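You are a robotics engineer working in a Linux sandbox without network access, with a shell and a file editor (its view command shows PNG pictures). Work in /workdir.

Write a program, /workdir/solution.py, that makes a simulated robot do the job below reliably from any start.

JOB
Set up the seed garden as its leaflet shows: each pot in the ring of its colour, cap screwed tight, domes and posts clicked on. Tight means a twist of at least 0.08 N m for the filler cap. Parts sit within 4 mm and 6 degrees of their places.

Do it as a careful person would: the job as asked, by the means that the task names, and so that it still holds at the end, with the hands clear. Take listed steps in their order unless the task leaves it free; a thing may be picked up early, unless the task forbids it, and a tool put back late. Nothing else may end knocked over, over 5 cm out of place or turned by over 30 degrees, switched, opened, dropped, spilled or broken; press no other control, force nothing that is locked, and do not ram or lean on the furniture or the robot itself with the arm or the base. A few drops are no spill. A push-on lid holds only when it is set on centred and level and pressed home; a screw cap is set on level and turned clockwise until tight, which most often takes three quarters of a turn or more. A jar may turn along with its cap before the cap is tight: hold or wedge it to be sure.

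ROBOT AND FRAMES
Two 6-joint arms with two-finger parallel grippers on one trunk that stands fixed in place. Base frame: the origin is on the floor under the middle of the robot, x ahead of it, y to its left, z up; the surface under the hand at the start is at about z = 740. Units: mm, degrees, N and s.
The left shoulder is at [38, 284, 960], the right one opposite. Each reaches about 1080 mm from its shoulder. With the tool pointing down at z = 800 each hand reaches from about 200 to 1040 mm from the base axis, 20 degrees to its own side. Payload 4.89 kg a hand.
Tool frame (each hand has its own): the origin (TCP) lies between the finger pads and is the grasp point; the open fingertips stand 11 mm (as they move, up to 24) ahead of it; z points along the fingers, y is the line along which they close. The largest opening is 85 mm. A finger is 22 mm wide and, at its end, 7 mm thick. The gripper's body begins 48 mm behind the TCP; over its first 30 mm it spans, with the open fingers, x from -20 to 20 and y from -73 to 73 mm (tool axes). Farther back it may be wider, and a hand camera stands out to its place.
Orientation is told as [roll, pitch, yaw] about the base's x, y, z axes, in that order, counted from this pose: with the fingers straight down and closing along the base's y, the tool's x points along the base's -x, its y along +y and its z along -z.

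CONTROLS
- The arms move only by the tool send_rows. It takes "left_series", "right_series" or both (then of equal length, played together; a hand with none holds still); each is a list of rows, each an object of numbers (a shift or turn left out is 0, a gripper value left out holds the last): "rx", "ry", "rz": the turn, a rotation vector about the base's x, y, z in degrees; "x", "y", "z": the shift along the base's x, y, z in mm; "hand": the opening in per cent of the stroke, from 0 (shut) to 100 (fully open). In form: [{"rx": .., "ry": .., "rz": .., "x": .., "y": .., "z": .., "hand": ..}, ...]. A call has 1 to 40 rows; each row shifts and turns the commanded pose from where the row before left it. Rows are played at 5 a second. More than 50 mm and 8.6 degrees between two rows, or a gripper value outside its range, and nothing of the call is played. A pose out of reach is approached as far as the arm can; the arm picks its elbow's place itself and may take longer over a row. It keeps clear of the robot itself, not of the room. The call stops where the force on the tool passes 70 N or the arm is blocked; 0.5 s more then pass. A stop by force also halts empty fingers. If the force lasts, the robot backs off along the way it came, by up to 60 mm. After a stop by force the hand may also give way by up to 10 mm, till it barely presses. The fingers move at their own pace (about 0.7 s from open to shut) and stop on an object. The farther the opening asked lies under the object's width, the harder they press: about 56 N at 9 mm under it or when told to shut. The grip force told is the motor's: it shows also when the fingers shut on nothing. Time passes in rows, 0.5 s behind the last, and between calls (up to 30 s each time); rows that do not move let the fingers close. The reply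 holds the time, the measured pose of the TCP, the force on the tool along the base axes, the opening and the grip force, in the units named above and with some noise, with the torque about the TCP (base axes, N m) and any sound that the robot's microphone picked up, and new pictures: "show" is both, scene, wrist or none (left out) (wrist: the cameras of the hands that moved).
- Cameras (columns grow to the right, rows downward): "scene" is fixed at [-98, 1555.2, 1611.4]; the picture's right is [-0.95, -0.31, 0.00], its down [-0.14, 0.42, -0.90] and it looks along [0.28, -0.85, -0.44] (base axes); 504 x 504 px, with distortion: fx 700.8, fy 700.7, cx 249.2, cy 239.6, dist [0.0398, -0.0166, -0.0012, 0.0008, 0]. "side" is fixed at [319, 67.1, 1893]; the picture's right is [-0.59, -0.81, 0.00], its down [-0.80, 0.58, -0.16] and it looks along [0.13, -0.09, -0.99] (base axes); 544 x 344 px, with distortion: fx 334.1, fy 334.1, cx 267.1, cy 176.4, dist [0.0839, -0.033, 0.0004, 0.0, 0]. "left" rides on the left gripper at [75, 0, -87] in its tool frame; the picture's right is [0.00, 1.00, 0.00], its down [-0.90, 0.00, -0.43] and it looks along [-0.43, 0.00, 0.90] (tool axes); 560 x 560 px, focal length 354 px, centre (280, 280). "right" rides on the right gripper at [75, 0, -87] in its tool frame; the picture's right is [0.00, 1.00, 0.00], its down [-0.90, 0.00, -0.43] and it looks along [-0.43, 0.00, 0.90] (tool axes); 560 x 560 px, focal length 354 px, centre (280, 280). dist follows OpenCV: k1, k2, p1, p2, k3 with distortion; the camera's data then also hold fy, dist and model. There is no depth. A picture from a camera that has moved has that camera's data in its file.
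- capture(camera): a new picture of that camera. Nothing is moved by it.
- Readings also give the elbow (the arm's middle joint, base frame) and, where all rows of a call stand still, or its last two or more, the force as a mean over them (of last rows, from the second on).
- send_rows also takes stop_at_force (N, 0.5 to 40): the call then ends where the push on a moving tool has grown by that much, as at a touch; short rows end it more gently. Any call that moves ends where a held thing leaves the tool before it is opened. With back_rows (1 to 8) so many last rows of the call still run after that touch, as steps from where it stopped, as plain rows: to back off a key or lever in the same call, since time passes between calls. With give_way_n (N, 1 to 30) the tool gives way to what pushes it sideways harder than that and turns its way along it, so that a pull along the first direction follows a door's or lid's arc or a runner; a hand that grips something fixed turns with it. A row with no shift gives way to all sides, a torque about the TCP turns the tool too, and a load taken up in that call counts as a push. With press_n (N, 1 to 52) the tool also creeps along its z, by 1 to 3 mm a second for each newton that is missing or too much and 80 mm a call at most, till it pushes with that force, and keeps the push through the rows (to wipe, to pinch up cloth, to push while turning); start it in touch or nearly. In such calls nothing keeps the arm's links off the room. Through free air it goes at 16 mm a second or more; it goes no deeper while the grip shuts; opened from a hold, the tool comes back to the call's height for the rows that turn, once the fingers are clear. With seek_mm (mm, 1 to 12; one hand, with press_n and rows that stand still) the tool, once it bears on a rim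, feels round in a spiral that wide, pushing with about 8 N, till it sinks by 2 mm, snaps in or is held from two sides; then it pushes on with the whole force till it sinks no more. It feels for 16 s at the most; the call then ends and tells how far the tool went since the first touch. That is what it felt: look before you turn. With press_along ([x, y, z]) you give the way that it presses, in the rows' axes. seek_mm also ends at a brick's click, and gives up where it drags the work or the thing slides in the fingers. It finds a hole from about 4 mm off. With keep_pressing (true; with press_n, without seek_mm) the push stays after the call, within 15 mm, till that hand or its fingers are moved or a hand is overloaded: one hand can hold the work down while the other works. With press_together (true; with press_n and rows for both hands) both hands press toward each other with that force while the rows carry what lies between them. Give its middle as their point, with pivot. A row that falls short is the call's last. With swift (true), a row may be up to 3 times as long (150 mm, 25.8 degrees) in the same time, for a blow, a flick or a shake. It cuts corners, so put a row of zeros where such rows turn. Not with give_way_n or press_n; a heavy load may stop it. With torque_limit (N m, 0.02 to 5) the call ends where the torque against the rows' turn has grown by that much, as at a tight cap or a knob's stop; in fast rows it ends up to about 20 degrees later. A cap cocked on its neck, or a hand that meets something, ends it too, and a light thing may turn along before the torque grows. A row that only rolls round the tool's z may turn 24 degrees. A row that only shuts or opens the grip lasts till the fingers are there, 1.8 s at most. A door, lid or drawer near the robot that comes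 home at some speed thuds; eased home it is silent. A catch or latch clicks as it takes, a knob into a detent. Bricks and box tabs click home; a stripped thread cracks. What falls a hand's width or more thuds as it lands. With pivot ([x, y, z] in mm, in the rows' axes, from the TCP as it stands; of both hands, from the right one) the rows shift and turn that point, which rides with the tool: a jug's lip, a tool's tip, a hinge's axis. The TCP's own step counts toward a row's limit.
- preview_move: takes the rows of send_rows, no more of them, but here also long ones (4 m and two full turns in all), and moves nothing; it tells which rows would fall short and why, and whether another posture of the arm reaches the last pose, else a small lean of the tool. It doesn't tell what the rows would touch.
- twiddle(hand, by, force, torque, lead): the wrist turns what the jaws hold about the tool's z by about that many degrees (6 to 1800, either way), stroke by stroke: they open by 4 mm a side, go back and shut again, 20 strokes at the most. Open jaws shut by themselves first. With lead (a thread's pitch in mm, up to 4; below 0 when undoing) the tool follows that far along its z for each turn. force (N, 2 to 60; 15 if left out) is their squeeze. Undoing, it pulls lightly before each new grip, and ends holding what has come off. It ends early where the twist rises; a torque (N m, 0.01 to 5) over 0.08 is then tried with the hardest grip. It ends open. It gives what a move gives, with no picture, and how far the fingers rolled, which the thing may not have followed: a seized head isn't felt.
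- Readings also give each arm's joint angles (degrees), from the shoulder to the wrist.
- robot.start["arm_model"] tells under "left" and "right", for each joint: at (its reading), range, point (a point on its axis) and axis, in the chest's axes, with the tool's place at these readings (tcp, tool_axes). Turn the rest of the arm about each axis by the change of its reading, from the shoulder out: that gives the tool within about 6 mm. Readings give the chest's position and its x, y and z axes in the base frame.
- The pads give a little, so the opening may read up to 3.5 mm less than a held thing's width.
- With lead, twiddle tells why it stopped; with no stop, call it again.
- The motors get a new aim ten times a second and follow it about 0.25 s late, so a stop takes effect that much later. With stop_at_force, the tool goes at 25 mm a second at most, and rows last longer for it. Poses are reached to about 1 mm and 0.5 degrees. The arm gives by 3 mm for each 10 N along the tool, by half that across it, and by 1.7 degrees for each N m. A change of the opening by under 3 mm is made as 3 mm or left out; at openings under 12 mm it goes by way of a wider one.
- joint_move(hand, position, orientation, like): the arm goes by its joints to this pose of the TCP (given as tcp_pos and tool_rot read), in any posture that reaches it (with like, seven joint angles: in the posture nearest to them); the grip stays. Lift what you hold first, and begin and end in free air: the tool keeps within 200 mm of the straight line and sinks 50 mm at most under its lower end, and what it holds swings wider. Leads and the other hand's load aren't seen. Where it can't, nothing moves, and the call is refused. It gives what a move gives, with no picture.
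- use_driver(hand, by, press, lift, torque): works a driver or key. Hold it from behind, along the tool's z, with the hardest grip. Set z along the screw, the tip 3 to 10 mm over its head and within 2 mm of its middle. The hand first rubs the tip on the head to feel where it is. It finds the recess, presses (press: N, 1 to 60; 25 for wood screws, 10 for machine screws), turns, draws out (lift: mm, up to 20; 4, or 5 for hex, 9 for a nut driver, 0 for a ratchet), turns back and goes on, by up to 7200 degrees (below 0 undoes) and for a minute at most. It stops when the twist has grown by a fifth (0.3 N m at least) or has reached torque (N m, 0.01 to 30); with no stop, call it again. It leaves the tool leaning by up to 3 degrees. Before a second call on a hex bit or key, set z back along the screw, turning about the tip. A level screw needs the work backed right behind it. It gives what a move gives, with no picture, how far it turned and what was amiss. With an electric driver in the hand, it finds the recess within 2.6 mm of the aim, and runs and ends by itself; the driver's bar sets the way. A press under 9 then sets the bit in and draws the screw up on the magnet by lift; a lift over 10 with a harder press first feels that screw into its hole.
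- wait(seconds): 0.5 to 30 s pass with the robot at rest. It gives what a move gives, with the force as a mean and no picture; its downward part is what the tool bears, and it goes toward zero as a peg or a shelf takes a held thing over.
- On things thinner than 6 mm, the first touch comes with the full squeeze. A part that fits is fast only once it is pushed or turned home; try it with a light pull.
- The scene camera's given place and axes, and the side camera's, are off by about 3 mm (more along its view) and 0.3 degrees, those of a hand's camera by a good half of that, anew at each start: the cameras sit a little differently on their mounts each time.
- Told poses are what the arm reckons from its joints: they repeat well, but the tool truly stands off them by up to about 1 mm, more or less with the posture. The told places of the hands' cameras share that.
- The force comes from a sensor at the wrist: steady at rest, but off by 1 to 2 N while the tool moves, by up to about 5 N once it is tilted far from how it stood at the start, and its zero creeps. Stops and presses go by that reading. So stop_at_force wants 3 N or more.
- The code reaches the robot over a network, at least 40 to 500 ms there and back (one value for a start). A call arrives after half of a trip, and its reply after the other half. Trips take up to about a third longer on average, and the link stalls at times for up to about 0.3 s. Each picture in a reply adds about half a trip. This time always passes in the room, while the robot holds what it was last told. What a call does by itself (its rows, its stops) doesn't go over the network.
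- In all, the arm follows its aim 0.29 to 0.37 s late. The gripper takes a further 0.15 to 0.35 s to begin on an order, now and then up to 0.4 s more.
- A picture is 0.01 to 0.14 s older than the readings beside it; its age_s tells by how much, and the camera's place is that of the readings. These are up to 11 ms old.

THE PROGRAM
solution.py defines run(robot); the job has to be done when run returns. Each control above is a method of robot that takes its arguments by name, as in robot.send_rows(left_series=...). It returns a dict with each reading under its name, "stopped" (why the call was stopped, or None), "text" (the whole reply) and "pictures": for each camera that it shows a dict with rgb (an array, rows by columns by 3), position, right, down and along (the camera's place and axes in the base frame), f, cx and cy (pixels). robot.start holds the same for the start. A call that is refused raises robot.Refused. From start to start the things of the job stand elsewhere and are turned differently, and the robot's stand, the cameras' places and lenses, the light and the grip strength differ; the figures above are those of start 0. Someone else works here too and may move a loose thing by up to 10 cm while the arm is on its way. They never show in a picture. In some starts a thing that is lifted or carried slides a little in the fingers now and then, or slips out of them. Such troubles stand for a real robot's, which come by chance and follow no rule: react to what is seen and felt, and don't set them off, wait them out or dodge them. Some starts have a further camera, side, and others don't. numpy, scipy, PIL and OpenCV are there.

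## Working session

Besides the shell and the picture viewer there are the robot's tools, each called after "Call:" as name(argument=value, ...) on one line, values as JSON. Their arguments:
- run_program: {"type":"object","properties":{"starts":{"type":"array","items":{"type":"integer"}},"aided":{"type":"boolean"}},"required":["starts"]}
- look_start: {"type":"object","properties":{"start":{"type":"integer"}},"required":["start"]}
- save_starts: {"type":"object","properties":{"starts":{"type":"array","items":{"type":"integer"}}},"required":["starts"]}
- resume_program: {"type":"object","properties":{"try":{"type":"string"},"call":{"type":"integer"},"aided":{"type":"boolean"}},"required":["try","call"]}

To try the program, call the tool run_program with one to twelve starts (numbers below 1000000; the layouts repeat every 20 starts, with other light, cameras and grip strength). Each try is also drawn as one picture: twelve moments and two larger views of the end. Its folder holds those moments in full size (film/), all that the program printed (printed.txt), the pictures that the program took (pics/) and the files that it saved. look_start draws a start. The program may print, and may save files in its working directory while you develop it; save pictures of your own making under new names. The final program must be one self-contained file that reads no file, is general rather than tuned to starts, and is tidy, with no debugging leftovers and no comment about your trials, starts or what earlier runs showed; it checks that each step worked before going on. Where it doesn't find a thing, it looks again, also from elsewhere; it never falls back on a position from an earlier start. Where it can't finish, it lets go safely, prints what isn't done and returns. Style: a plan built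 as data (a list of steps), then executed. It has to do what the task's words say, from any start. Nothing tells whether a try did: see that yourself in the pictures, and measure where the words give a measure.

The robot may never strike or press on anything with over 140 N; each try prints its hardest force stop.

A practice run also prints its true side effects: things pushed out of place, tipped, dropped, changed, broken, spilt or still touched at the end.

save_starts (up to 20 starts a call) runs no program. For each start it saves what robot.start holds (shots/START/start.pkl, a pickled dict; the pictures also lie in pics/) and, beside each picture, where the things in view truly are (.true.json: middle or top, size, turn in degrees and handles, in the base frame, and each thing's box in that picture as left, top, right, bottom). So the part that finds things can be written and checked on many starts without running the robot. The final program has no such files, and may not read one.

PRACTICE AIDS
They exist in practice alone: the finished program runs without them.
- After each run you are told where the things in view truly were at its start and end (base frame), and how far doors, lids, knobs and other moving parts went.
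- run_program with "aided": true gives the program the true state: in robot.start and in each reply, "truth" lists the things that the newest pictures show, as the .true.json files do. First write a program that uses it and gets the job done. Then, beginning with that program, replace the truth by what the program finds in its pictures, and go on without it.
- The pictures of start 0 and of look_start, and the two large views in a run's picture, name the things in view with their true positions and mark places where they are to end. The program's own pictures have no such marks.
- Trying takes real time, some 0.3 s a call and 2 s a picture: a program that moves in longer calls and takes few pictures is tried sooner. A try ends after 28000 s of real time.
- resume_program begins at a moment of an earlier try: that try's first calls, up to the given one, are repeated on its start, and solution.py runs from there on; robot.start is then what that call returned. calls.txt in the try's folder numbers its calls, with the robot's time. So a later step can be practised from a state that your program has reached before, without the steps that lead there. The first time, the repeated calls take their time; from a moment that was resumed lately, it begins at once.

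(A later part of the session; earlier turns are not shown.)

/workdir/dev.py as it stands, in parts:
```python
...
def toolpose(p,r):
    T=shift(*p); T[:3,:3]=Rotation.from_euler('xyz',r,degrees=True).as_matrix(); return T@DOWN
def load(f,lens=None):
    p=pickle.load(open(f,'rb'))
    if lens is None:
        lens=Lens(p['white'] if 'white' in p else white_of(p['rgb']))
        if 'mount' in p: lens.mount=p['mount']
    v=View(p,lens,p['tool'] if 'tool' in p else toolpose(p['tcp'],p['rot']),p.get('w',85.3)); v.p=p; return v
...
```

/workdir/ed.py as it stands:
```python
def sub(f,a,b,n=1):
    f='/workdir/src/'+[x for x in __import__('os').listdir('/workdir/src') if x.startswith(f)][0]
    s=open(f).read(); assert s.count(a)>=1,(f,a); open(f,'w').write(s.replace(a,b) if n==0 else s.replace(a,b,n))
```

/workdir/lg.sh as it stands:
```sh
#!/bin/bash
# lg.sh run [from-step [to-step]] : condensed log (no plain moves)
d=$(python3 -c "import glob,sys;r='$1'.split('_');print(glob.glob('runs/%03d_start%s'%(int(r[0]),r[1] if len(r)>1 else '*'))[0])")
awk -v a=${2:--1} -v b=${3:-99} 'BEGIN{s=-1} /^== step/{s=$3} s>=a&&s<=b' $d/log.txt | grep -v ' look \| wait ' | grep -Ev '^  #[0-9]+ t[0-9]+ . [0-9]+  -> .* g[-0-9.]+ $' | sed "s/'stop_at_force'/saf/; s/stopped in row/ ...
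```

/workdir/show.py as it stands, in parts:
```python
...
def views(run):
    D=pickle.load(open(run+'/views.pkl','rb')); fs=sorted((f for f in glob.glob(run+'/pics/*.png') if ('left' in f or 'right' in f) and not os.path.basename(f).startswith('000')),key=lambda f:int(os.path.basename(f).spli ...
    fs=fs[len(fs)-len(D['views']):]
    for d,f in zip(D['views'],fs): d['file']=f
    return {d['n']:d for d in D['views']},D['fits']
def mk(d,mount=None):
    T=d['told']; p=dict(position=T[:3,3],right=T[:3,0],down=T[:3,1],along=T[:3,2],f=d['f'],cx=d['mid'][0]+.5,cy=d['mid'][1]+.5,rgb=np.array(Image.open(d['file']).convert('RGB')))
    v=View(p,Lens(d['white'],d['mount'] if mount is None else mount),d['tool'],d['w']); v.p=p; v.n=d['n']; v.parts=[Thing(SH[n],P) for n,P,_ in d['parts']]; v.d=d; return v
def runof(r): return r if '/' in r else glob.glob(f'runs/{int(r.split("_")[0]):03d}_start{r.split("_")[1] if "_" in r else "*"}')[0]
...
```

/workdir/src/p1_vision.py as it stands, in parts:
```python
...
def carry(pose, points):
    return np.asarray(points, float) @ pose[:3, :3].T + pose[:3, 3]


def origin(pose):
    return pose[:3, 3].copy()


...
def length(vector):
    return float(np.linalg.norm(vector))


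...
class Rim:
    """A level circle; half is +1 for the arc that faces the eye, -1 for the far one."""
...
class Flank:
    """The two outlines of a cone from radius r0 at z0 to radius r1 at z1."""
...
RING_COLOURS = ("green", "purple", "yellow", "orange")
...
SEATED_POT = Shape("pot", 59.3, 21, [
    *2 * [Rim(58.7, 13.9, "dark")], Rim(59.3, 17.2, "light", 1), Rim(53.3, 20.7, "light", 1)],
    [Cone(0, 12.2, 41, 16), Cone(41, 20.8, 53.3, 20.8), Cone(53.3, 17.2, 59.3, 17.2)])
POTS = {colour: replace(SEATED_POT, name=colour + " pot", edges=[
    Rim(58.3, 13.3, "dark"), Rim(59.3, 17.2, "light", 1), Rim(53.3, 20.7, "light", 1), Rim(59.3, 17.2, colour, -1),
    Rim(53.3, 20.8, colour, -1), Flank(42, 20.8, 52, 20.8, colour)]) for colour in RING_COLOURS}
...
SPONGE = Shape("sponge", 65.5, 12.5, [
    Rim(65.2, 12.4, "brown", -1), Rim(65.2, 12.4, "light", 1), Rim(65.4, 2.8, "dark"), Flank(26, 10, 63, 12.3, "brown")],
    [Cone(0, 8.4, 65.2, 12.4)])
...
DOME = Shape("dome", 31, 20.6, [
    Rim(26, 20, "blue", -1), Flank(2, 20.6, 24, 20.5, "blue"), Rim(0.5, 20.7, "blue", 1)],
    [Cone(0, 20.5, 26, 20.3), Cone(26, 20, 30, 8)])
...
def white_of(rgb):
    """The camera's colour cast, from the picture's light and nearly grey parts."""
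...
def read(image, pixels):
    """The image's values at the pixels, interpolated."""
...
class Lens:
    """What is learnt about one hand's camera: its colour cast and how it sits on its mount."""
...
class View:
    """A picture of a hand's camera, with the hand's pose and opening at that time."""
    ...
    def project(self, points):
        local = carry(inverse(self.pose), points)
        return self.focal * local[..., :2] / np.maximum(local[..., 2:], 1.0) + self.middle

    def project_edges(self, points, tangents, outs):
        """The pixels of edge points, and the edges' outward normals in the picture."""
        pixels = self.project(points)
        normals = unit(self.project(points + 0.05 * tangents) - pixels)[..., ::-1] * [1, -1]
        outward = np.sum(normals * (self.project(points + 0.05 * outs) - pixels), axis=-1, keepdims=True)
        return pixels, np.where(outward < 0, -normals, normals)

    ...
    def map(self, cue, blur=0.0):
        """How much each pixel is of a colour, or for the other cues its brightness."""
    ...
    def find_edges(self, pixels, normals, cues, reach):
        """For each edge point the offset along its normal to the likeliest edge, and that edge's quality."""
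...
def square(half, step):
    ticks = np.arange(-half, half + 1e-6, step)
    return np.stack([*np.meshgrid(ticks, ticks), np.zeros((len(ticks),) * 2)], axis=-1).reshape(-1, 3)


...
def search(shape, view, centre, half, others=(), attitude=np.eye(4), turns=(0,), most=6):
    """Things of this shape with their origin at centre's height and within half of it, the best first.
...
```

```bash
cd /workdir; W=250 ./lg.sh 15_2 2 2 | sed 's/ T\[[^]]*\]//' | head -16; grep -h twiddle runs/015_*/log.txt | cut -c1-330; W=215 ./lg.sh 15_5 11 11 | sed 's/ T\[[^]]*\]//';  W=215 ./lg.sh 15_5 15 17 | sed 's/ T\[[^]]*\]//'
```

```text
== step 2 cap -> deck  (call 59, real 211s)
  #60 t156 l 14 [54.0] -> [322.6 258.9 948.3] [0.2 0.2 -0.1] F[-0.5 0.2 -0.3] w54.0 g0.1 
     follow cap [61] 0.86 [321.3 259.1 750.8] h0.0 l0.0 d[-0.5 -0.1 0.0]  TRUE[2 -1 -1] tilt0
     follow cap [61, 63] 0.82 [321.4 259.1 750.8] h0.0 l0.0 d[0.2 -0.0 0.0]  TRUE[2 -1 -1] tilt0
  #64 t162 l 10 {saf: 6} -> [321.2 258.8 776.2] [-0.1 -0.1 -0.1] F[-0.3 0.1 0.5] w54.0 g0.1 
  #65 t165 l 3 [22.0] -> [321.3 258.8 776.4] [-0.1 -0.1 -0.1] F[-0.6 0.1 0.6] w34.0 g54.9 
     follow deck [67] 0.99 [484.2 29.8 819.0] h-90.4 l0.0 d[-0.1 -0.2 0.0]  TRUE[2 -1 -1] tilt0
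     load cap [67] 0.63 [548.6 -5.6 905.3] h44.5 l0.2 d[-1.8 1.4 0.4] in hand [-1.9 1.8 26.0] [-0.1 0.0 -0.0] TRUE[1 -1 -0] tilt0
     load cap [69] 0.73 [517.5 -36.2 862.0] h44.5 l0.3 d[-0.2 -0.1 0.1] in hand [-2.1 1.7 26.1] [-0.1 -0.1 -0.0] TRUE[2 -2 0] tilt0
  #71 t178 l 10 {saf: 5} -> [517.2 -39.0 859.7] [0.1 0.4 44.5] F[-0.4 0.1 0.7] w34.0 g54.2 row 9: TOUCH
  #72 t195 l twiddle {'by': 900, 'force': 20, 'torque': 0.15, 'lead': 3} -> [519.5 -39.1 860.0] [0.1 -0.2 -5.3] F[-1.1 1.1 0.7] w32.8 g54.7 stops so far: 1, the hardest at 70 N | stopped: the force on the tool passed its limit a
  #73 t236 l twiddle {'by': 900, 'force': 20, 'torque': 0.15, 'lead': 3} -> [523.7 -36.5 857.3] [0.5 -0.7 90.2] F[-0.6 0.7 -0.1] w48.4 g0.2 stops so far: 1, the hardest at 70 N | fingers rolled: 293.0 | strokes: 6 | stopped: th
  #74 t238 l 4  -> [523.9 -36.5 887.5] [0.5 -0.7 90.2] F[-0.8 -0.2 -0.4] w48.4 g0.0 stops so far: 1, the hardest at 70 N
  #76 t240 l 7  -> [518.1 5.3 948.7] [0.0 0.1 90.6] F[-0.4 0.8 0.4] w48.4 g0.1 stops so far: 1, the hardest at 70 N
     follow deck [77] 0.06 [489.4 34.4 819.0] h-91.9 l0.0 d[5.2 4.7 0.0]  TRUE[14 2 -1] tilt0
     sits cap [77, 75] 0.77 [522.2 -34.5 829.6] h-90.4 l0.0 d[4.5 2.1 -1.2]  TRUE[2 -2 -0] tilt0
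  #72 t195 l twiddle {'by': 900, 'force': 20, 'torque': 0.15, 'lead': 3} -> [519.5 -39.1 860.0] [0.1 -0.2 -5.3] F[-1.1 1.1 0.7] T[0.310 -0.220 0.010] w32.8 g54.7 stops so far: 1, the hardest at 70 N | stopped: the force on the tool passed its limit at 70 N (the readings are from after the stop); the commanded pose is now the mea
  #73 t236 l twiddle {'by': 900, 'force': 20, 'torque': 0.15, 'lead': 3} -> [523.7 -36.5 857.3] [0.5 -0.7 90.2] F[-0.6 0.7 -0.1] T[-0.070 -0.080 0.000] w48.4 g0.2 stops so far: 1, the hardest at 70 N | fingers rolled: 293.0 | strokes: 6 | stopped: the twist at the wrist rose to the torque asked for
  #89 t267 l twiddle {'by': 900, 'force': 20, 'torque': 0.15, 'lead': 3} -> [548.0 -22.5 856.9] [0.0 0.2 -68.4] F[-0.9 0.4 -0.0] T[-0.090 -0.150 0.010] w49.1 g0.0 fingers rolled: 535.0 | strokes: 6 | stopped: the twist at the wrist rose to the torque asked for
  #71 t222 l twiddle {'by': 900, 'force': 20, 'torque': 0.15, 'lead': 3} -> [531.3 13.7 856.3] [-0.7 -0.5 -89.5] F[-0.3 0.8 0.4] T[-0.110 -0.060 0.010] w50.8 g0.1 fingers rolled: 527.0 | strokes: 5 | stopped: the twist at the wrist rose to the torque asked for
== step 11 dome 1 -> orange pot  (call 235, real 768s)
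  #236 t557 r 17 [61.2] -> [315.1 -286.2 896.3] [-0.1 0.1 -60.0] F[0.0 0.4 -0.5] w61.6 g0.0 
     follow dome 1 [237] 0.90 [315.0 -288.4 751.1] h0.0 l0.0 d[-0.7 -1.6 0.0]  TRUE[-0 0 -2] tilt0
     follow dome 1 [237, 240] 0.95 [315.2 -288.5 751.1] h0.0 l0.0 d[0.1 -0.1 0.0]  TRUE[-0 1 -2] tilt0
  #241 t566 r 12 {saf: 6} -> [315.4 -288.7 776.6] [0.3 0.0 -135.0] F[-0.4 0.8 -0.4] w61.6 g0.1 
  #242 t569 r 3 [36.7] -> [315.4 -288.8 776.6] [0.3 0.0 -135.0] F[-0.3 0.7 -0.1] w40.3 g22.4 
     follow deck [244] 0.96 [498.9 80.1 819.3] h-91.3 l0.0 d[-0.5 0.1 0.0]  TRUE[-1 -0 -2] tilt0
     follow orange pot [244] 0.48 [477.4 -18.0 788.8] h-91.3 l0.0 d[0.2 -0.1 0.0]  TRUE[-0 0 -1] tilt0
     load dome 1 [244] 0.86 [457.2 -53.0 925.7] h-121.3 l0.3 d[-0.1 1.3 -1.2] in hand [-0.1 0.8 25.7] [0.3 -0.2 0.0] TRUE[-0 0 -2] tilt0
     load dome 1 [246] 0.73 [477.3 -18.4 879.1] h-121.3 l0.0 d[-0.3 0.2 0.2] in hand [-0.4 1.0 25.9] [0.3 -0.4 0.0] TRUE[-0 0 -2] tilt0
  #248 t581 r 12 {saf: 5} -> [476.2 -17.8 868.7] [0.3 0.4 -121.3] F[-0.5 0.5 1.1] w40.3 g22.6 row 11: TOUCH
  #249 t583 r 3 [52.2] -> [476.2 -17.8 868.7] [0.3 0.4 -121.3] F[-0.6 0.3 0.3] w52.6 g0.1 
  #251 t588 r 3 [0.0] -> [477.0 -18.6 907.9] [0.0 0.0 -121.3] F[0.4 0.3 -0.6] w0.0 g45.8 
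  #252 t590 r 10 {saf: 5} -> [477.5 -18.4 897.0] [0.0 0.0 -121.3] F[0.6 0.3 1.1] w0.0 g47.6 row 8: TOUCH
  #253 t592 r 7 {'press_n': 15, 'press_along': [0, 0, -1]} -> [477.8 -18.0 896.6] [0.2 0.2 -121.3] F[-0.6 -0.4 13.7] w0.0 g47.6 
  #254 t595 r 7 {'press_n': 27, 'press_along': [0, 0, -1]} -> [477.9 -18.2 895.5] [0.3 0.1 -121.3] F[-2.7 -2.2 24.5] w0.0 g47.3 heard: snap
  #255 t597 r 3 [52.2] -> [476.5 -18.5 901.3] [0.0 -0.2 -121.3] F[-0.1 0.2 -0.5] w51.8 g0.2 
  #256 t598 r 3 [52.2] -> [477.1 -18.3 912.5] [0.0 -0.2 -121.3] F[0.1 0.2 -0.7] w52.6 g0.1 
     follow deck [259] 0.89 [499.2 80.1 819.3] h-91.3 l0.0 d[0.3 -0.0 0.0]  TRUE[-0 -0 -2] tilt0
     sits dome 1 [259, 257] 0.73 [477.7 -18.3 842.1] h-91.3 l0.0 d[0.2 -0.3 -0.2]  TRUE[-1 0 -1] tilt0
     sits dome 1 [259] 0.95 [477.7 -18.3 842.3] h-91.3 l0.0 d[0.2 -0.2 0.0]  TRUE[-1 0 -1] tilt0
== step 15 post 1 -> lug 1  (call 334, real 1094s)
  #336 t755 l 8 [35.0] -> [411.0 315.1 980.9] [-0.1 0.1 -0.4] F[-0.5 0.6 0.9] w34.9 g0.0 
     follow post 1 [337] 0.87 [410.5 313.4 751.1] h-0.0 l0.0 d[-0.5 -2.4 0.0] 
     follow post 1 [337, 339] 0.78 [410.4 313.3 751.1] h-0.0 l0.0 d[-0.1 -0.1 0.0] 
  #340 t763 l 21 {saf: 6} -> [411.1 313.2 860.9] [-0.1 0.0 0.1] F[-1.0 0.1 1.3] w34.9 g0.1 
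  #341 t765 l 3 [3.0] -> [411.1 313.2 860.9] [-0.1 0.0 0.1] F[-1.0 0.1 1.2] w14.8 g57.9 
     follow deck [343] 0.85 [497.4 82.0 819.3] h-91.1 l0.0 d[-2.2 2.1 0.0]  TRUE[2 -1 -2] tilt0
     follow lug 1 [343] 0.67 [474.3 -73.9 751.1] h-91.1 l0.0 d[0.2 -0.7 0.0] 
     load post 1 [343] 0.87 [488.4 -54.8 891.6] h58.4 l0.6 d[-1.7 0.9 0.0] in hand [-1.1 1.2 109.8] [0.1 -0.4 -0.0]
     load post 1 [345] 0.88 [474.8 -74.2 816.2] h58.9 l0.1 d[0.6 -0.5 -0.0] in hand [-0.5 0.7 109.8] [0.1 -0.3 -0.0]
  #347 t780 l 12 {saf: 5} -> [475.2 -74.2 892.0] [0.0 0.3 58.9] F[-0.9 0.3 2.0] w14.8 g57.3 row 11: TOUCH
  #348 t782 l 7 {'press_n': 15, 'press_along': [0, 0, -1]} -> [475.7 -74.3 891.8] [-0.1 0.5 58.9] F[-1.9 0.8 12.9] w14.8 g56.7 
  #349 t784 l 7 {'press_n': 27, 'press_along': [0, 0, -1]} -> [475.2 -75.2 890.9] [-0.1 0.3 58.9] F[-3.8 1.8 24.4] w14.8 g56.7 heard: snap
  #350 t786 l 3 [26.0] -> [475.1 -75.2 890.9] [-0.1 0.3 58.9] F[-0.7 0.4 1.5] w25.9 g0.0 
     follow deck [355] 0.83 [497.8 81.9 819.3] h-91.1 l0.0 d[0.3 -0.1 0.0]  TRUE[1 -1 -2] tilt0
     sits post 1 [355, 353] 0.84 [474.6 -74.1 780.9] h-91.1 l0.0 d[0.3 -0.1 0.3] 
     sits post 1 [355] 0.84 [474.6 -74.2 780.6] h-91.1 l0.0 d[0.4 -0.2 0.0] 
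== step 16 post 2 -> lug 2  (call 356, real 1176s)
  #357 t799 l 10 [35.0] -> [485.9 313.0 980.5] [0.4 -0.1 0.0] F[-0.7 0.7 1.0] w35.3 g0.0 
     follow post 2 [358] 0.86 [485.5 311.2 751.1] h-0.0 l0.0 d[-0.6 -2.3 0.0] 
     follow post 2 [358, 360] 0.85 [485.5 311.2 751.1] h-0.0 l0.0 d[-0.1 0.0 0.0] 
  #361 t806 l 21 {saf: 6} -> [486.4 311.2 860.0] [-0.3 0.1 0.0] F[-0.6 0.0 1.4] w35.3 g0.1 
  #362 t808 l 3 [3.0] -> [486.3 311.2 860.0] [-0.3 0.1 0.0] F[-0.8 0.2 1.5] w14.8 g57.5 
     follow deck [364] 0.77 [499.1 82.0 819.3] h-91.1 l0.0 d[1.3 0.1 0.0]  TRUE[-0 -1 -2] tilt0
     follow lug 2 [364] 0.74 [483.7 239.4 751.1] h-91.1 l0.0 d[1.8 -1.3 0.0] 
     load post 2 [364] 0.89 [493.4 260.0 892.0] h58.7 l0.4 d[-1.3 0.8 -0.2] in hand [-0.6 1.3 108.7] [-0.0 -0.5 -0.0]
     load post 2 [366] 0.87 [484.5 239.1 816.3] h58.7 l0.4 d[-0.0 -0.5 -0.0] in hand [-0.7 0.8 108.7] [0.1 -0.5 -0.0]
  #368 t821 l 11 {saf: 5} -> [485.0 239.1 891.2] [0.2 0.5 59.2] F[-1.1 0.3 2.7] w14.8 g58.1 row 10: TOUCH
  #369 t823 l 7 {'press_n': 15, 'press_along': [0, 0, -1]} -> [484.9 239.2 889.9] [0.3 0.4 59.2] F[-3.3 1.1 12.1] w14.8 g57.6 heard: snap
  #370 t825 l 3 [26.0] -> [484.8 239.2 889.9] [0.2 0.4 59.2] F[-1.1 0.5 1.4] w25.9 g0.0 
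     follow deck [375] 0.76 [499.5 82.0 819.3] h-91.1 l0.0 d[0.4 0.1 0.0]  TRUE[-0 -1 -2] tilt0
     sits post 2 [375, 373] 0.78 [483.8 240.3 779.5] h-91.1 l0.0 d[0.1 0.9 -1.1] 
     sits post 2 [375] 0.82 [483.8 240.2 780.6] h-91.1 l0.0 d[0.1 0.8 0.0] 
== step 17 lamp bar -> post 1  (call 376, real 1237s)
  #377 t838 l 13 [60.0] -> [348.2 56.0 915.3] [0.0 0.3 88.1] F[-0.5 -0.1 1.3] w60.1 g0.0 
     follow lamp bar [378] 1.00 [349.2 86.9 751.1] h88.6 l0.0 d[-0.4 -2.9 0.0]  TRUE[1 -1 -1] tilt0
     follow lamp bar [378, 380] 1.00 [349.1 86.7 751.1] h88.6 l0.0 d[-0.0 -0.1 0.0]  TRUE[1 -1 -1] tilt0
  #381 t844 l 10 {saf: 6} -> [348.0 52.9 776.2] [0.2 0.1 88.6] F[-1.0 0.6 1.4] w60.1 g0.0 
  #382 t846 l 3 [28.0] -> [348.2 52.8 776.3] [-0.3 0.0 88.6] F[-1.1 0.3 3.3] w40.0 g57.8 
     follow deck [384] 0.49 [498.1 81.5 819.3] h-91.0 l0.0 d[-1.4 -0.6 0.0]  TRUE[1 -0 -2] tilt0
     follow post 1 [384] 0.76 [475.2 -74.4 780.6] h-91.1 l0.0 d[-1.1 -0.3 0.0] 
     follow deck [386] 0.21 [499.7 81.8 819.3] h-91.1 l0.0 d[0.2 -0.3 0.0]  TRUE[-1 -1 -2] tilt0
     follow post 2 [386] 0.77 [483.7 239.9 780.6] h-91.1 l0.0 d[-0.1 -0.3 0.0] 
     load lamp bar [386] 0.67 [551.1 314.7 1013.0] h88.7 l0.2 d[0.2 1.0 0.4] in hand [-33.7 1.0 25.7] [-0.3 -0.2 -0.1] TRUE[1 -1 -1] tilt0
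     load lamp bar [388] 0.73 [479.9 83.3 958.1] h88.2 l0.1 d[-0.0 -0.5 -0.1] in hand [-33.7 0.5 25.5] [-0.3 -0.3 -0.0] TRUE[1 -0 -1] tilt0
  #390 t865 l 12 {saf: 5} -> [478.9 49.4 946.5] [-0.3 0.0 88.3] F[-0.9 -0.2 1.7] w40.0 g57.3 row 12: TOUCH
  #391 t866 l 3 [51.0] -> [478.9 49.4 946.5] [-0.3 0.0 88.3] F[-0.7 0.1 1.7] w51.1 g0.1 
     follow deck [395] 0.94 [498.9 82.4 819.3] h-91.1 l0.0 d[-0.6 0.4 0.0]  TRUE[0 -1 -2] tilt0
     sits lamp bar [395, 393] 0.82 [479.3 83.3 921.8] h88.2 l0.0 d[-0.2 0.6 1.2]  TRUE[1 -0 -2] tilt0
     sits lamp bar [395] 0.98 [479.7 84.0 920.6] h88.4 l0.0 d[0.2 1.3 0.0]  TRUE[0 -1 -1] tilt0
== end real 1307s
```

View /workdir/runs/015_start5/film.png

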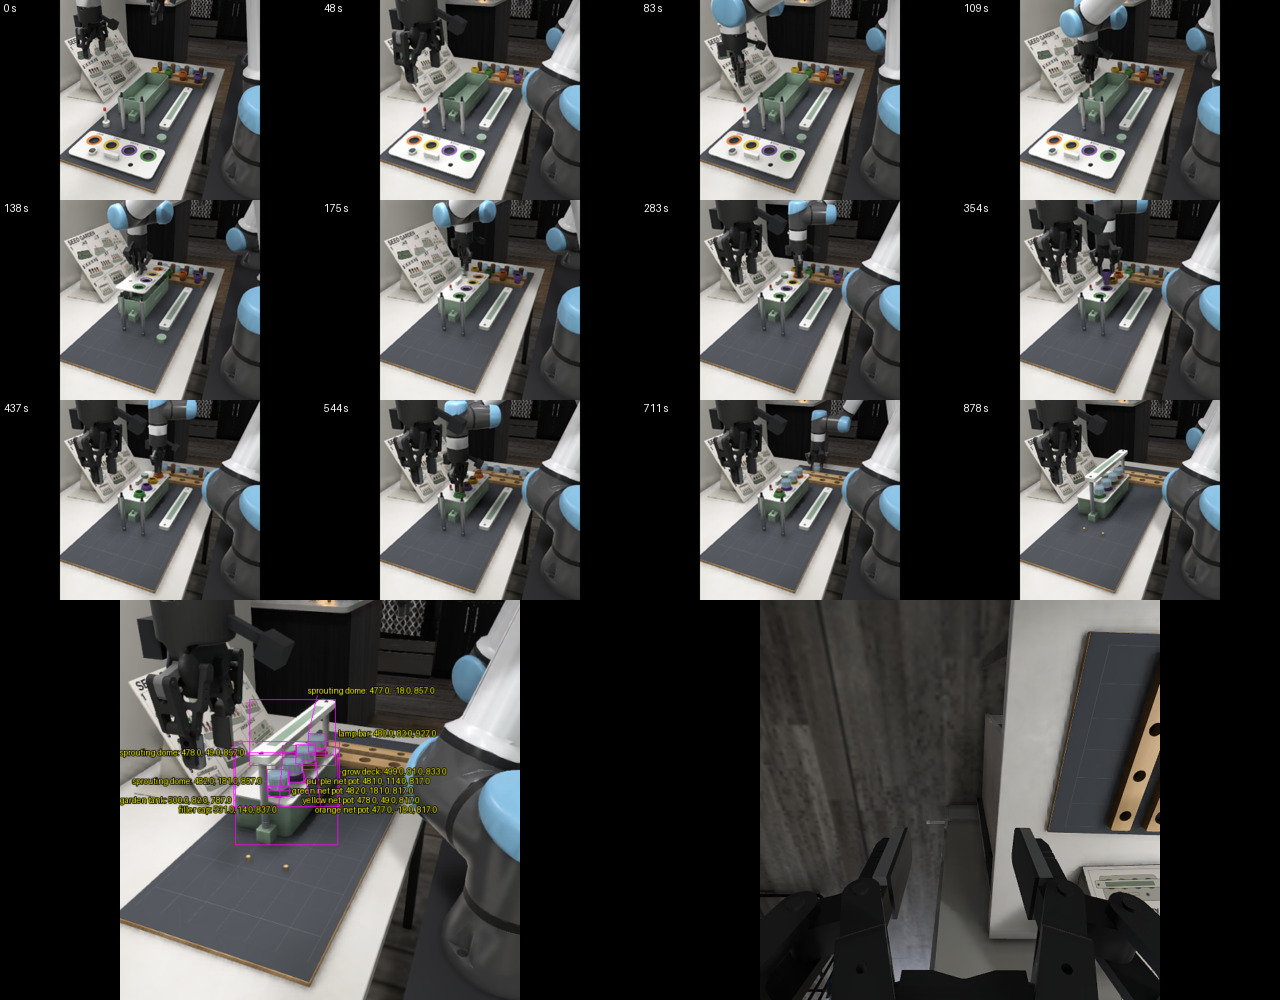

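```bash
cd /workdir && W=170 ./lg.sh 15_3 | grep -i "pot" | head -14; W=200 ./lg.sh 15_4 0 0 | head -9 | sed 's/ T\[[^]]*\]//'; awk '/^== step 17/{s=1} s' runs/015_start4/log.txt | cut -c1-200 | sed 's/ T\[[^]]*\]//'
```

```text
     search green pot #10 z748 0.5s 0.61 [509 -90 748]; 0.25 [507 -13 748]; 0.14 [522 -95 748]; 0.14 [527 -129 748]; 0.12 [530 -27 748]
     search purple pot #10 z748 0.4s 0.74 [357 -97 748]; 0.23 [305 -96 748]; 0.13 [311 -120 748]; 0.11 [370 -137 748]; 0.11 [364 -168 748]
     search orange pot #24 z748 0.7s 0.64 [433 -94 748]; 0.24 [580 -142 748]; 0.21 [502 -145 748]; 0.21 [364 -151 748]; 0.18 [434 -150 748]
     search yellow pot #28 z748 0.8s 0.62 [433 -93 748]; 0.34 [585 -87 748]; 0.25 [509 -90 748]; 0.18 [689 -46 748]; 0.14 [515 -119 748]
  MISHAP nowhere to be seen: yellow pot
     search green pot #40 z748 0.5s 0.60 [510 -90 748]; 0.20 [507 -13 748]; 0.16 [521 -95 748]; 0.13 [527 -129 748]; 0.11 [529 -26 748]
     search purple pot #40 z748 0.5s 0.73 [357 -97 748]; 0.22 [304 -92 748]; 0.16 [360 -168 748]; 0.13 [311 -115 748]; 0.11 [387 -24 748]
     search orange pot #40 z748 0.7s 0.47 [433 -93 748]; 0.18 [512 -161 748]; 0.17 [437 -165 748]; 0.15 [363 -97 748]; 0.14 [598 -126 748]
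     search orange pot #54 z748 0.7s 0.63 [433 -94 748]; 0.24 [579 -142 748]; 0.23 [433 -148 748]; 0.22 [364 -151 748]; 0.22 [501 -145 748]
     search yellow pot #58 z748 0.7s 0.56 [433 -93 748]; 0.34 [585 -87 748]; 0.25 [509 -90 748]; 0.17 [690 -44 748]; 0.15 [570 -117 748]
  MISHAP nowhere to be seen: yellow pot
     search green pot #70 z748 0.5s 0.58 [510 -90 748]; 0.21 [507 -13 748]; 0.15 [521 -95 748]; 0.12 [530 -26 748]; 0.11 [441 -133 748]
     search purple pot #70 z748 0.4s 0.77 [357 -96 748]; 0.29 [303 -57 748]; 0.12 [311 -116 748]; 0.11 [365 -168 748]; 0.10 [388 -24 748]
     search orange pot #70 z748 0.8s 0.46 [433 -93 748]; 0.23 [515 -95 748]; 0.19 [511 -161 748]; 0.17 [437 -165 748]; 0.16 [597 -126 748]
== step 0 float -> tank  (call 27, real 141s)
     fit deck [38] 1.00 [448.5 387.6 752.9] h0.4 l0.0 d[-0.7 2.4 0.1] 
     fit deck [30, 32, 34, 36, 38] 0.99 [449.9 386.7 750.8] h0.6 l0.1 d[1.5 -0.9 -2.1] mount [1.38 -0.17 2.25][-0.03 0.08 -0.23]
  #39 t114 l 8 [30.0] -> [565.1 269.5 948.4] [-0.3 0.0 -45.2] F[-0.8 0.2 -0.2] w30.1 g0.0 
     follow float [40] 0.94 [566.2 270.9 750.8] h0.0 l0.0 d[0.8 1.9 0.0]  TRUE[1 2 -1] tilt0
     follow float [40, 42] 0.91 [566.1 271.2 750.8] h0.0 l0.0 d[-0.1 0.2 0.0]  TRUE[1 2 -1] tilt0
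  #43 t120 l 13 {saf: 6} -> [565.8 271.4 822.4] [-0.1 0.0 -44.8] F[-0.1 0.1 -0.4] w30.1 g0.1 
  #44 t123 l 3 [0.0] -> [565.8 271.4 822.4] [-0.1 0.0 -44.8] F[-0.3 0.1 -0.3] w9.5 g57.6 
     follow tank [46] 0.78 [513.8 42.4 750.8] h-89.4 l0.0 d[1.1 1.2 0.0]  TRUE[0 2 -1] tilt0
== step 17 lamp bar -> post 1  (call 401, real 1343s)
  #402 t905 l 25 [60.0] -> [363.2 72.8 914.2] [0.0 0.0 -89.7] F[0.7 -0.7 -1.1] w59.9 g0.0 
  #403 look left
     follow lamp bar [403] 0.99 [363.8 40.9 750.8] h90.6 l0.0 d[0.9 1.1 0.0]  TRUE[0 1 -1] tilt0
  #404 t908 l 5  -> [363.4 74.9 807.0] [0.3 -0.1 -89.2] F[0.7 -0.6 -0.8] w59.9 g0.0 
  #405 look left
     follow lamp bar [403, 405] 0.64 [363.8 40.9 750.8] h90.6 l0.0 d[0.0 0.0 0.0]  TRUE[50 42 -1] tilt0
     search lamp bar #405 z751 1.7s 0.79 [413 77 750]; 0.77 [413 44 750]
     search lamp bar #405 z741 1.7s 0.29 [417 92 741]; 0.29 [414 -22 741]
  #406 t916 l 19  -> [399.4 42.2 1000.3] [0.1 5.0 -0.2] F[0.3 0.0 -1.1] w59.9 g0.0 
  #407 look left
     search lamp bar #407 z751 2.4s 1.00 [413 81 750]; 0.70 [413 100 751]
  MISHAP the lamp bar has been moved
== step 17 lamp bar -> post 1  (call 407, real 1373s)
  #408 t923 l 14 [60.0] -> [412.6 47.2 914.6] [0.1 0.1 89.1] F[0.6 -0.4 -0.4] w59.9 g0.1 
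  #409 look left
     follow lamp bar [409] 0.99 [413.2 80.9 750.8] h89.1 l0.0 d[0.2 -0.3 0.0]  TRUE[1 2 -1] tilt0
  #410 t925 l 5  -> [413.0 46.6 841.5] [-0.1 0.1 89.1] F[-1.0 0.5 2.6] w60.5 g0.0 stops so far: 1, the hardest at 94 N | stopped in row 4 (left hand): the force on the tool passe
  MISHAP the left arm was stopped in row 4 (left hand): the force on the tool passed its limit at 94 N (the readings are from after the stop); the commanded pose is now the measured one
== step 17 lamp bar -> post 1  (call 410, real 1383s)
  #411 t928 l 7 [60.0] -> [412.9 46.6 915.0] [0.4 -0.1 89.1] F[0.1 -0.5 -0.9] w59.9 g0.1 stops so far: 1, the hardest at 94 N
  #412 look left
     follow lamp bar [412] 0.99 [413.1 80.8 750.8] h89.1 l0.0 d[-0.1 -0.1 0.0]  TRUE[1 2 -1] tilt0
  #413 t930 l 5  -> [412.9 46.5 842.1] [0.5 -0.1 89.1] F[-0.9 0.7 4.1] w60.5 g0.5 stops so far: 2, the hardest at 94 N | stopped in row 4 (left hand): the force on the tool passe
  MISHAP the left arm was stopped in row 4 (left hand): the force on the tool passed its limit at 80 N (the readings are from after the stop); the commanded pose is now the measured one
  #414 t935 l 20  -> [399.7 520.5 1079.6] [0.1 -0.2 0.1] F[-0.0 0.3 -0.6] w59.9 g0.0 stops so far: 2, the hardest at 94 N
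  #415 t936 r 3  -> [399.9 -520.6 1079.3] [0.0 0.2 0.2] F[-0.2 0.2 0.8] w52.4 g0.1 stops so far: 2, the hardest at 94 N
== end real 1401s
```

```bash
cd /workdir && python3 show.py 15_3 t1.png 420 3 10r 24r 28r && python3 show.py 15_4 t2.png 420 3 403 405r 409 && python3 -c "
import cv2,numpy as np
cv2.imwrite('t.png',np.vstack([cv2.imread('t1.png'),cv2.imread('t2.png')]))"; grep -n -B6 "don't agree" runs/015_start4/log.txt | cut -c1-200; python3 - <<'E'
exec(open('/workdir/show.py').read().split("if __name__")[0])
for r in ('15_2','15_3','15_4','15_5'):
    V,F=views(runof(r)); print(r,{d['side']:np.round(d['white'],3) for d in V.values()})
E
```

```text
146-  #103 look right
147-  #104 t294 r 5  -> [505.9 3.3 942.5] [-0.1 -0.1 -90.0] F[0.3 0.0 -0.2] T[0.030 0.050 -0.010] w85.1 g0.0 
148-  #105 look right
149-     fit deck [105] 0.96 [515.3 45.2 817.5] h-91.2 l0.0 d[-0.5 2.5 -1.5] 
150-     fit deck [97, 99, 101, 103, 105] 0.88 [515.5 44.4 818.9] h-91.0 l0.4 d[0.2 -0.8 1.4] mount [-0.25 0.75 -0.63][-0.10 0.16 -0.09]
151-     search deck #105 z819 5.9s 0.95 [515 45 818]; 0.24 [492 49 819]
152:  MISHAP the pictures of the deck don't agree
15_2 {'left': array([1.077, 1.016, 0.907]), 'right': array([1.02, 1.02, 0.96])}
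15_3 {'left': array([1.01 , 1.007, 0.983]), 'right': array([1.052, 1.01 , 0.938])}
15_4 {'left': array([1.04 , 0.994, 0.967]), 'right': array([1.011, 1.02 , 0.969])}
15_5 {'left': array([1.042, 1.007, 0.951]), 'right': array([1.036, 1.003, 0.961])}
```

View /workdir/t.png

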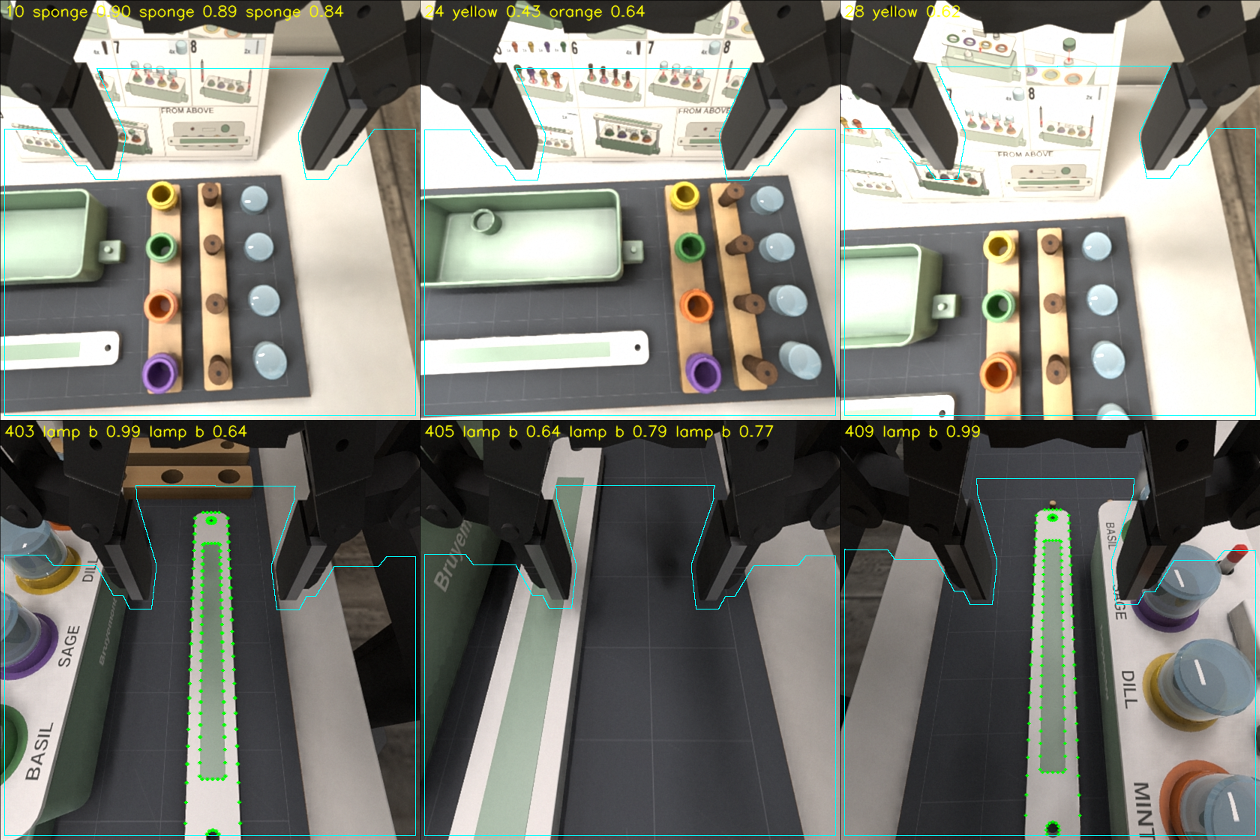

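Call:
save_starts(starts=[100,101,102,103,104,105,106,107,108,109,110,111,112,113,114,115,116,117,118,119])

```text
shots/100: start.pkl, pics/000_scene.true.json, pics/000_right.true.json, pics/000_left.true.json, pics/000_side.true.json
shots/101: start.pkl, pics/000_scene.true.json, pics/000_right.true.json, pics/000_left.true.json, pics/000_side.true.json
shots/102: start.pkl, pics/000_scene.true.json, pics/000_right.true.json, pics/000_left.true.json, pics/000_side.true.json
shots/103: start.pkl, pics/000_scene.true.json, pics/000_right.true.json, pics/000_left.true.json, pics/000_side.true.json
shots/104: start.pkl, pics/000_scene.true.json, pics/000_right.true.json, pics/000_left.true.json, pics/000_side.true.json
shots/105: start.pkl, pics/000_scene.true.json, pics/000_right.true.json, pics/000_left.true.json, pics/000_side.true.json
shots/106: start.pkl, pics/000_scene.true.json, pics/000_right.true.json, pics/000_left.true.json, pics/000_side.true.json
shots/107: start.pkl, pics/000_scene.true.json, pics/000_right.true.json, pics/000_left.true.json, pics/000_side.true.json
shots/108: start.pkl, pics/000_scene.true.json, pics/000_right.true.json, pics/000_left.true.json, pics/000_side.true.json
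shots/109: start.pkl, pics/000_scene.true.json, pics/000_right.true.json, pics/000_left.true.json, pics/000_side.true.json
shots/110: start.pkl, pics/000_scene.true.json, pics/000_right.true.json, pics/000_left.true.json, pics/000_side.true.json
shots/111: start.pkl, pics/000_scene.true.json, pics/000_right.true.json, pics/000_left.true.json, pics/000_side.true.json
shots/112: start.pkl, pics/000_scene.true.json, pics/000_right.true.json, pics/000_left.true.json, pics/000_side.true.json
shots/113: start.pkl, pics/000_scene.true.json, pics/000_right.true.json, pics/000_left.true.json, pics/000_side.true.json
shots/114: start.pkl, pics/000_scene.true.json, pics/000_right.true.json, pics/000_left.true.json, pics/000_side.true.json
shots/115: start.pkl, pics/000_scene.true.json, pics/000_right.true.json, pics/000_left.true.json, pics/000_side.true.json
shots/116: start.pkl, pics/000_scene.true.json, pics/000_right.true.json, pics/000_left.true.json, pics/000_side.true.json
shots/117: start.pkl, pics/000_scene.true.json, pics/000_right.true.json, pics/000_left.true.json, pics/000_side.true.json
shots/118: start.pkl, pics/000_scene.true.json, pics/000_right.true.json, pics/000_left.true.json, pics/000_side.true.json
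shots/119: start.pkl, pics/000_scene.true.json, pics/000_right.true.json, pics/000_left.true.json, pics/000_side.true.json
```

```bash
cd /workdir && ls; ls shots | wc -l; ls runs; ls runs/003*/ | head -20
```

```text
build.py
cs.py
dev.py
ed.py
grid.py
lg.sh
m0.py
m1.py
m2.py
m3.py
m4.py
pics
prof.py
runs
shots
show.py
side.py
solution.py
src
start0
t.png
t1.png
t1.py
t2.png
t2.py
tools_list.py
up.py
v
x_side.py
40
002_start0
003_start0
004_start0
005_start0
006_start21
006_start22
006_start23
006_start24
006_start32
006_start34
007_start0
008_start0
009_start0
010_start0
011_start0
012_start0
013_start1
014_start1
014_start2
015_start2
015_start3
015_start4
015_start5
b0.pkl
b1.pkl
calls.txt
d0.pkl
d1.pkl
d2.pkl
d3.pkl
d4.pkl
d5.pkl
d6.pkl
d7.pkl
d8.pkl
f0.pkl
f1.pkl
film
film.png
p0.pkl
p1.pkl
p2.pkl
pics
```

```bash
cd /workdir && python3 - <<'E'
import cv2,numpy as np
ims=[]
for s in range(100,120):
    im=cv2.imread(f'shots/{s}/pics/000_right.png'); im=cv2.resize(im[::-1,::-1][200:],(252,162),interpolation=cv2.INTER_AREA); cv2.putText(im,str(s),(2,14),0,.5,(0,0,255),1); ims.append(im)
cv2.imwrite('t.png',np.vstack([np.hstack(ims[i:i+5]) for i in range(0,20,5)]))
E
```

```text
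(no output)
```

View /workdir/t.png

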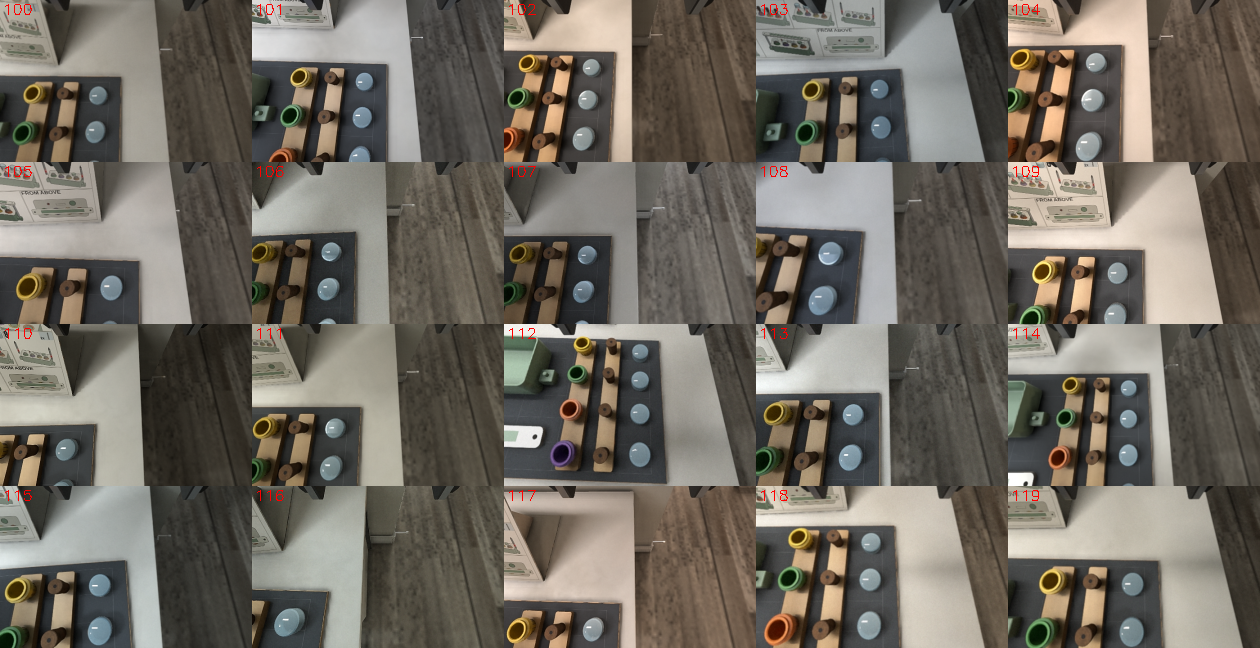

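```bash
cd /workdir && python3 - <<'E'
exec(open('/workdir/show.py').read().split("if __name__")[0])
V,F=views(runof('15_3'))
P={'yellow':(585,-87),'green':(509,-90),'orange':(433,-93),'purple':(357,-97)}
for n in (10,28):
    v=mk(V[n]); hsv=cv2.cvtColor(v.rgb,cv2.COLOR_RGB2HSV)
    for c,xy in list(P.items())+[('wood',(470,-92))]:
        px=v.project(np.array([*xy,748+(50 if c!='wood' else 22)])+square(15 if c!='wood' else 8,1)); px=px[np.hypot(*(px-px.mean(0)).T)<14]
        if not len(px) or read(v.free,px).mean()<.9: continue
        raw=read(v.p['rgb'].astype(float),px); h=read(hsv,px); o=[]
        for lo,hi in ((0,80),(80,160),(160,220),(220,240),(240,250),(250,256)):
            m=(raw.max(1)>=lo)&(raw.max(1)<hi)
            if m.sum()>3: o.append(f'{lo}+:n{m.sum()} h{np.median(h[m,0]):.0f} s{np.median(h[m,1]):.2f}')
        print(n,c,' | '.join(o))
    print(np.percentile(v.p['rgb'].reshape(-1,3),[90,99,100],axis=0))
E
```

```text
10 yellow 0+:n66 h41 s0.99 | 80+:n427 h42 s0.99 | 160+:n77 h49 s0.65 | 220+:n60 h53 s0.57 | 240+:n42 h56 s0.53 | 250+:n118 h62 s0.48
10 green 0+:n431 h113 s0.66 | 80+:n138 h131 s0.24 | 160+:n48 h130 s0.26 | 220+:n25 h132 s0.24 | 240+:n27 h133 s0.23
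10 orange 80+:n495 h19 s0.88 | 160+:n34 h22 s0.56 | 220+:n14 h25 s0.49 | 240+:n8 h27 s0.47
10 purple 0+:n347 h266 s0.63 | 80+:n92 h265 s0.53 | 160+:n15 h263 s0.44
10 wood 250+:n289 h36 s0.17
[[255. 254. 239.]
 [255. 255. 255.]
 [255. 255. 255.]]
28 yellow 80+:n475 h42 s0.96 | 160+:n53 h49 s0.64 | 220+:n22 h54 s0.43 | 240+:n17 h57 s0.42 | 250+:n104 h66 s0.30
28 green 0+:n317 h114 s0.64 | 80+:n194 h138 s0.18 | 160+:n27 h129 s0.27 | 220+:n9 h131 s0.25 | 240+:n4 h132 s0.24
28 orange 80+:n414 h20 s0.93 | 160+:n27 h25 s0.71 | 220+:n11 h30 s0.63
28 wood 250+:n289 h69 s0.14
[[255. 255. 255.]
 [255. 255. 255.]
 [255. 255. 255.]]
```

```bash
cd /workdir && cp src/p1_vision.py /tmp/p1_old.py && python3 - <<'E'
from ed import sub
sub('p1','''    "yellow": (46, 9, 0.36, 2, 0.12, 2), "orange": (19, 11, 0.45, 2, 0.12, 2),''','''    "yellow": (48, 12, 0.36, 2, 0.12, 2), "orange": (19, 11, 0.45, 2, 0.12, 2),''')
sub('p1','''        self.rgb = cv2.GaussianBlur((picture["rgb"] / lens.white / 255).astype(np.float32), (0, 0), 0.7)
''','''        balanced = np.minimum(picture["rgb"] * (lens.white.max() / lens.white / 255), 1)
        self.rgb = cv2.GaussianBlur(balanced.astype(np.float32), (0, 0), 0.7)
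''')
sub('p1','''                margins = [(tolerance''','''                glare = np.clip((value - 0.82) / 0.15, 0, 1)    # it shifts hues and washes them out
                tolerance, s_low = tolerance + 10 * glare, s_low * (1 - 0.4 * glare)
                margins = [(tolerance''')
sub('p1','''    flat: float = 1.0    # the share of its width along y that a grip leaves it
''','''    flat: float = 1.0    # the share of its width along y that a grip leaves it
    tint: str = None     # the colour by which it is told from others of its shape
''')
sub('p1','''POTS = {colour: replace(SEATED_POT, name=colour + " pot", edges=[''','''POTS = {colour: replace(SEATED_POT, name=colour + " pot", tint=colour, edges=[''')
sub('p1','''BARE_POTS = {colour: replace(pot, edges=[*pot.edges, Flank(3, 12.5, 40, 15.9, colour), Rim(0.3, 12.1, colour, 1)])
             for colour, pot in POTS.items()}''','''BARE_POTS = {colour: replace(pot, tint=None, edges=[
    *pot.edges, Flank(3, 12.5, 40, 15.9, colour), Rim(0.3, 12.1, colour, 1)]) for colour, pot in POTS.items()}''')
sub('p1','''        if len(points):
            pixels, normals = view.project_edges(points, tangents, outs)
            offsets, quality = view.find_edges(pixels, normals, cues, 2.5)
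''','''        middle = view.project(carry(pose, [0, 0, 0.8 * shape.height]) + square(9, 3))
        if shape.tint and read(view.map(shape.tint), middle).mean() < 0.4:
            return 0.0
        if len(points):
            pixels, normals = view.project_edges(points, tangents, outs)
            offsets, quality = view.find_edges(pixels, normals, cues, 2.5)
''')
E
cat > ev.py <<'E'
import sys,json
exec(open('/workdir/show.py').read().split("if __name__")[0])
if len(sys.argv)>1: exec(open(sys.argv[1]).read())
names={'seed sponge':SPONGE,'sprouting dome':DOME,**{f'{c} net pot':POTS[c] for c in RING_COLOURS}}
R={}
def ev(v,T,z,tag):
    for nm,sh in names.items():
        tr=[np.array([*t['centre'][:2],z]) for t in T if t['name']==nm]
        vis=[c for c in tr if read(v.free,v.project(c+square(24,24)+[0,0,sh.height])).min()>.99]
        f=search(sh,v,np.mean([t['centre'] for t in T if t['name']=='seed sponge'],0)*[1,1,0]+[0,0,z],160,most=8)
        for c in vis: R.setdefault((tag,nm,'t'),[]).append(max([x.score for x in f if length(origin(x.pose)-c)<6],default=0))
        if 'pot' in nm or nm=='seed sponge': R.setdefault((tag,nm,'f'),[]).append(max([x.score for x in f if all(length(origin(x.pose)-c)>10 for c in tr)],default=0))
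for s in list(range(100,120,1)):
    S=pickle.load(open(f'shots/{s}/start.pkl','rb')); T=json.load(open(f'shots/{s}/pics/000_right.true.json'))['things']
    if not any(t['name']=='seed sponge' for t in T): continue
    for g in (1,1.6):
        p=dict(S['pictures']['right']); w=white_of(p['rgb']); p['rgb']=np.clip(p['rgb']*float(g),0,255).astype(np.uint8)
        ev(View(p,Lens(w),toolpose(S['right_tcp_pos'],S['right_tool_rot']),85.3),T,750,g)
V,F=views(runof('15_3'))
for n in (10,24,26,28):
    v=mk(V[n]); ev(v,V[n]['truth'],748,'s3')
for k in sorted(R,key=str): a=np.sort(R[k]); print(k,len(a),np.round(a[:4] if k[2]=='t' else a[::-1][:3],2),round(np.median(a),2))
E
(python3 ev.py /tmp/p1_old.py > /tmp/old.txt & python3 ev.py > /tmp/new.txt; wait); paste /tmp/old.txt <(sed 's/^([^)]*)//' /tmp/new.txt) | column -t -s$'\t'
```

```text
bash: column: command not found
```

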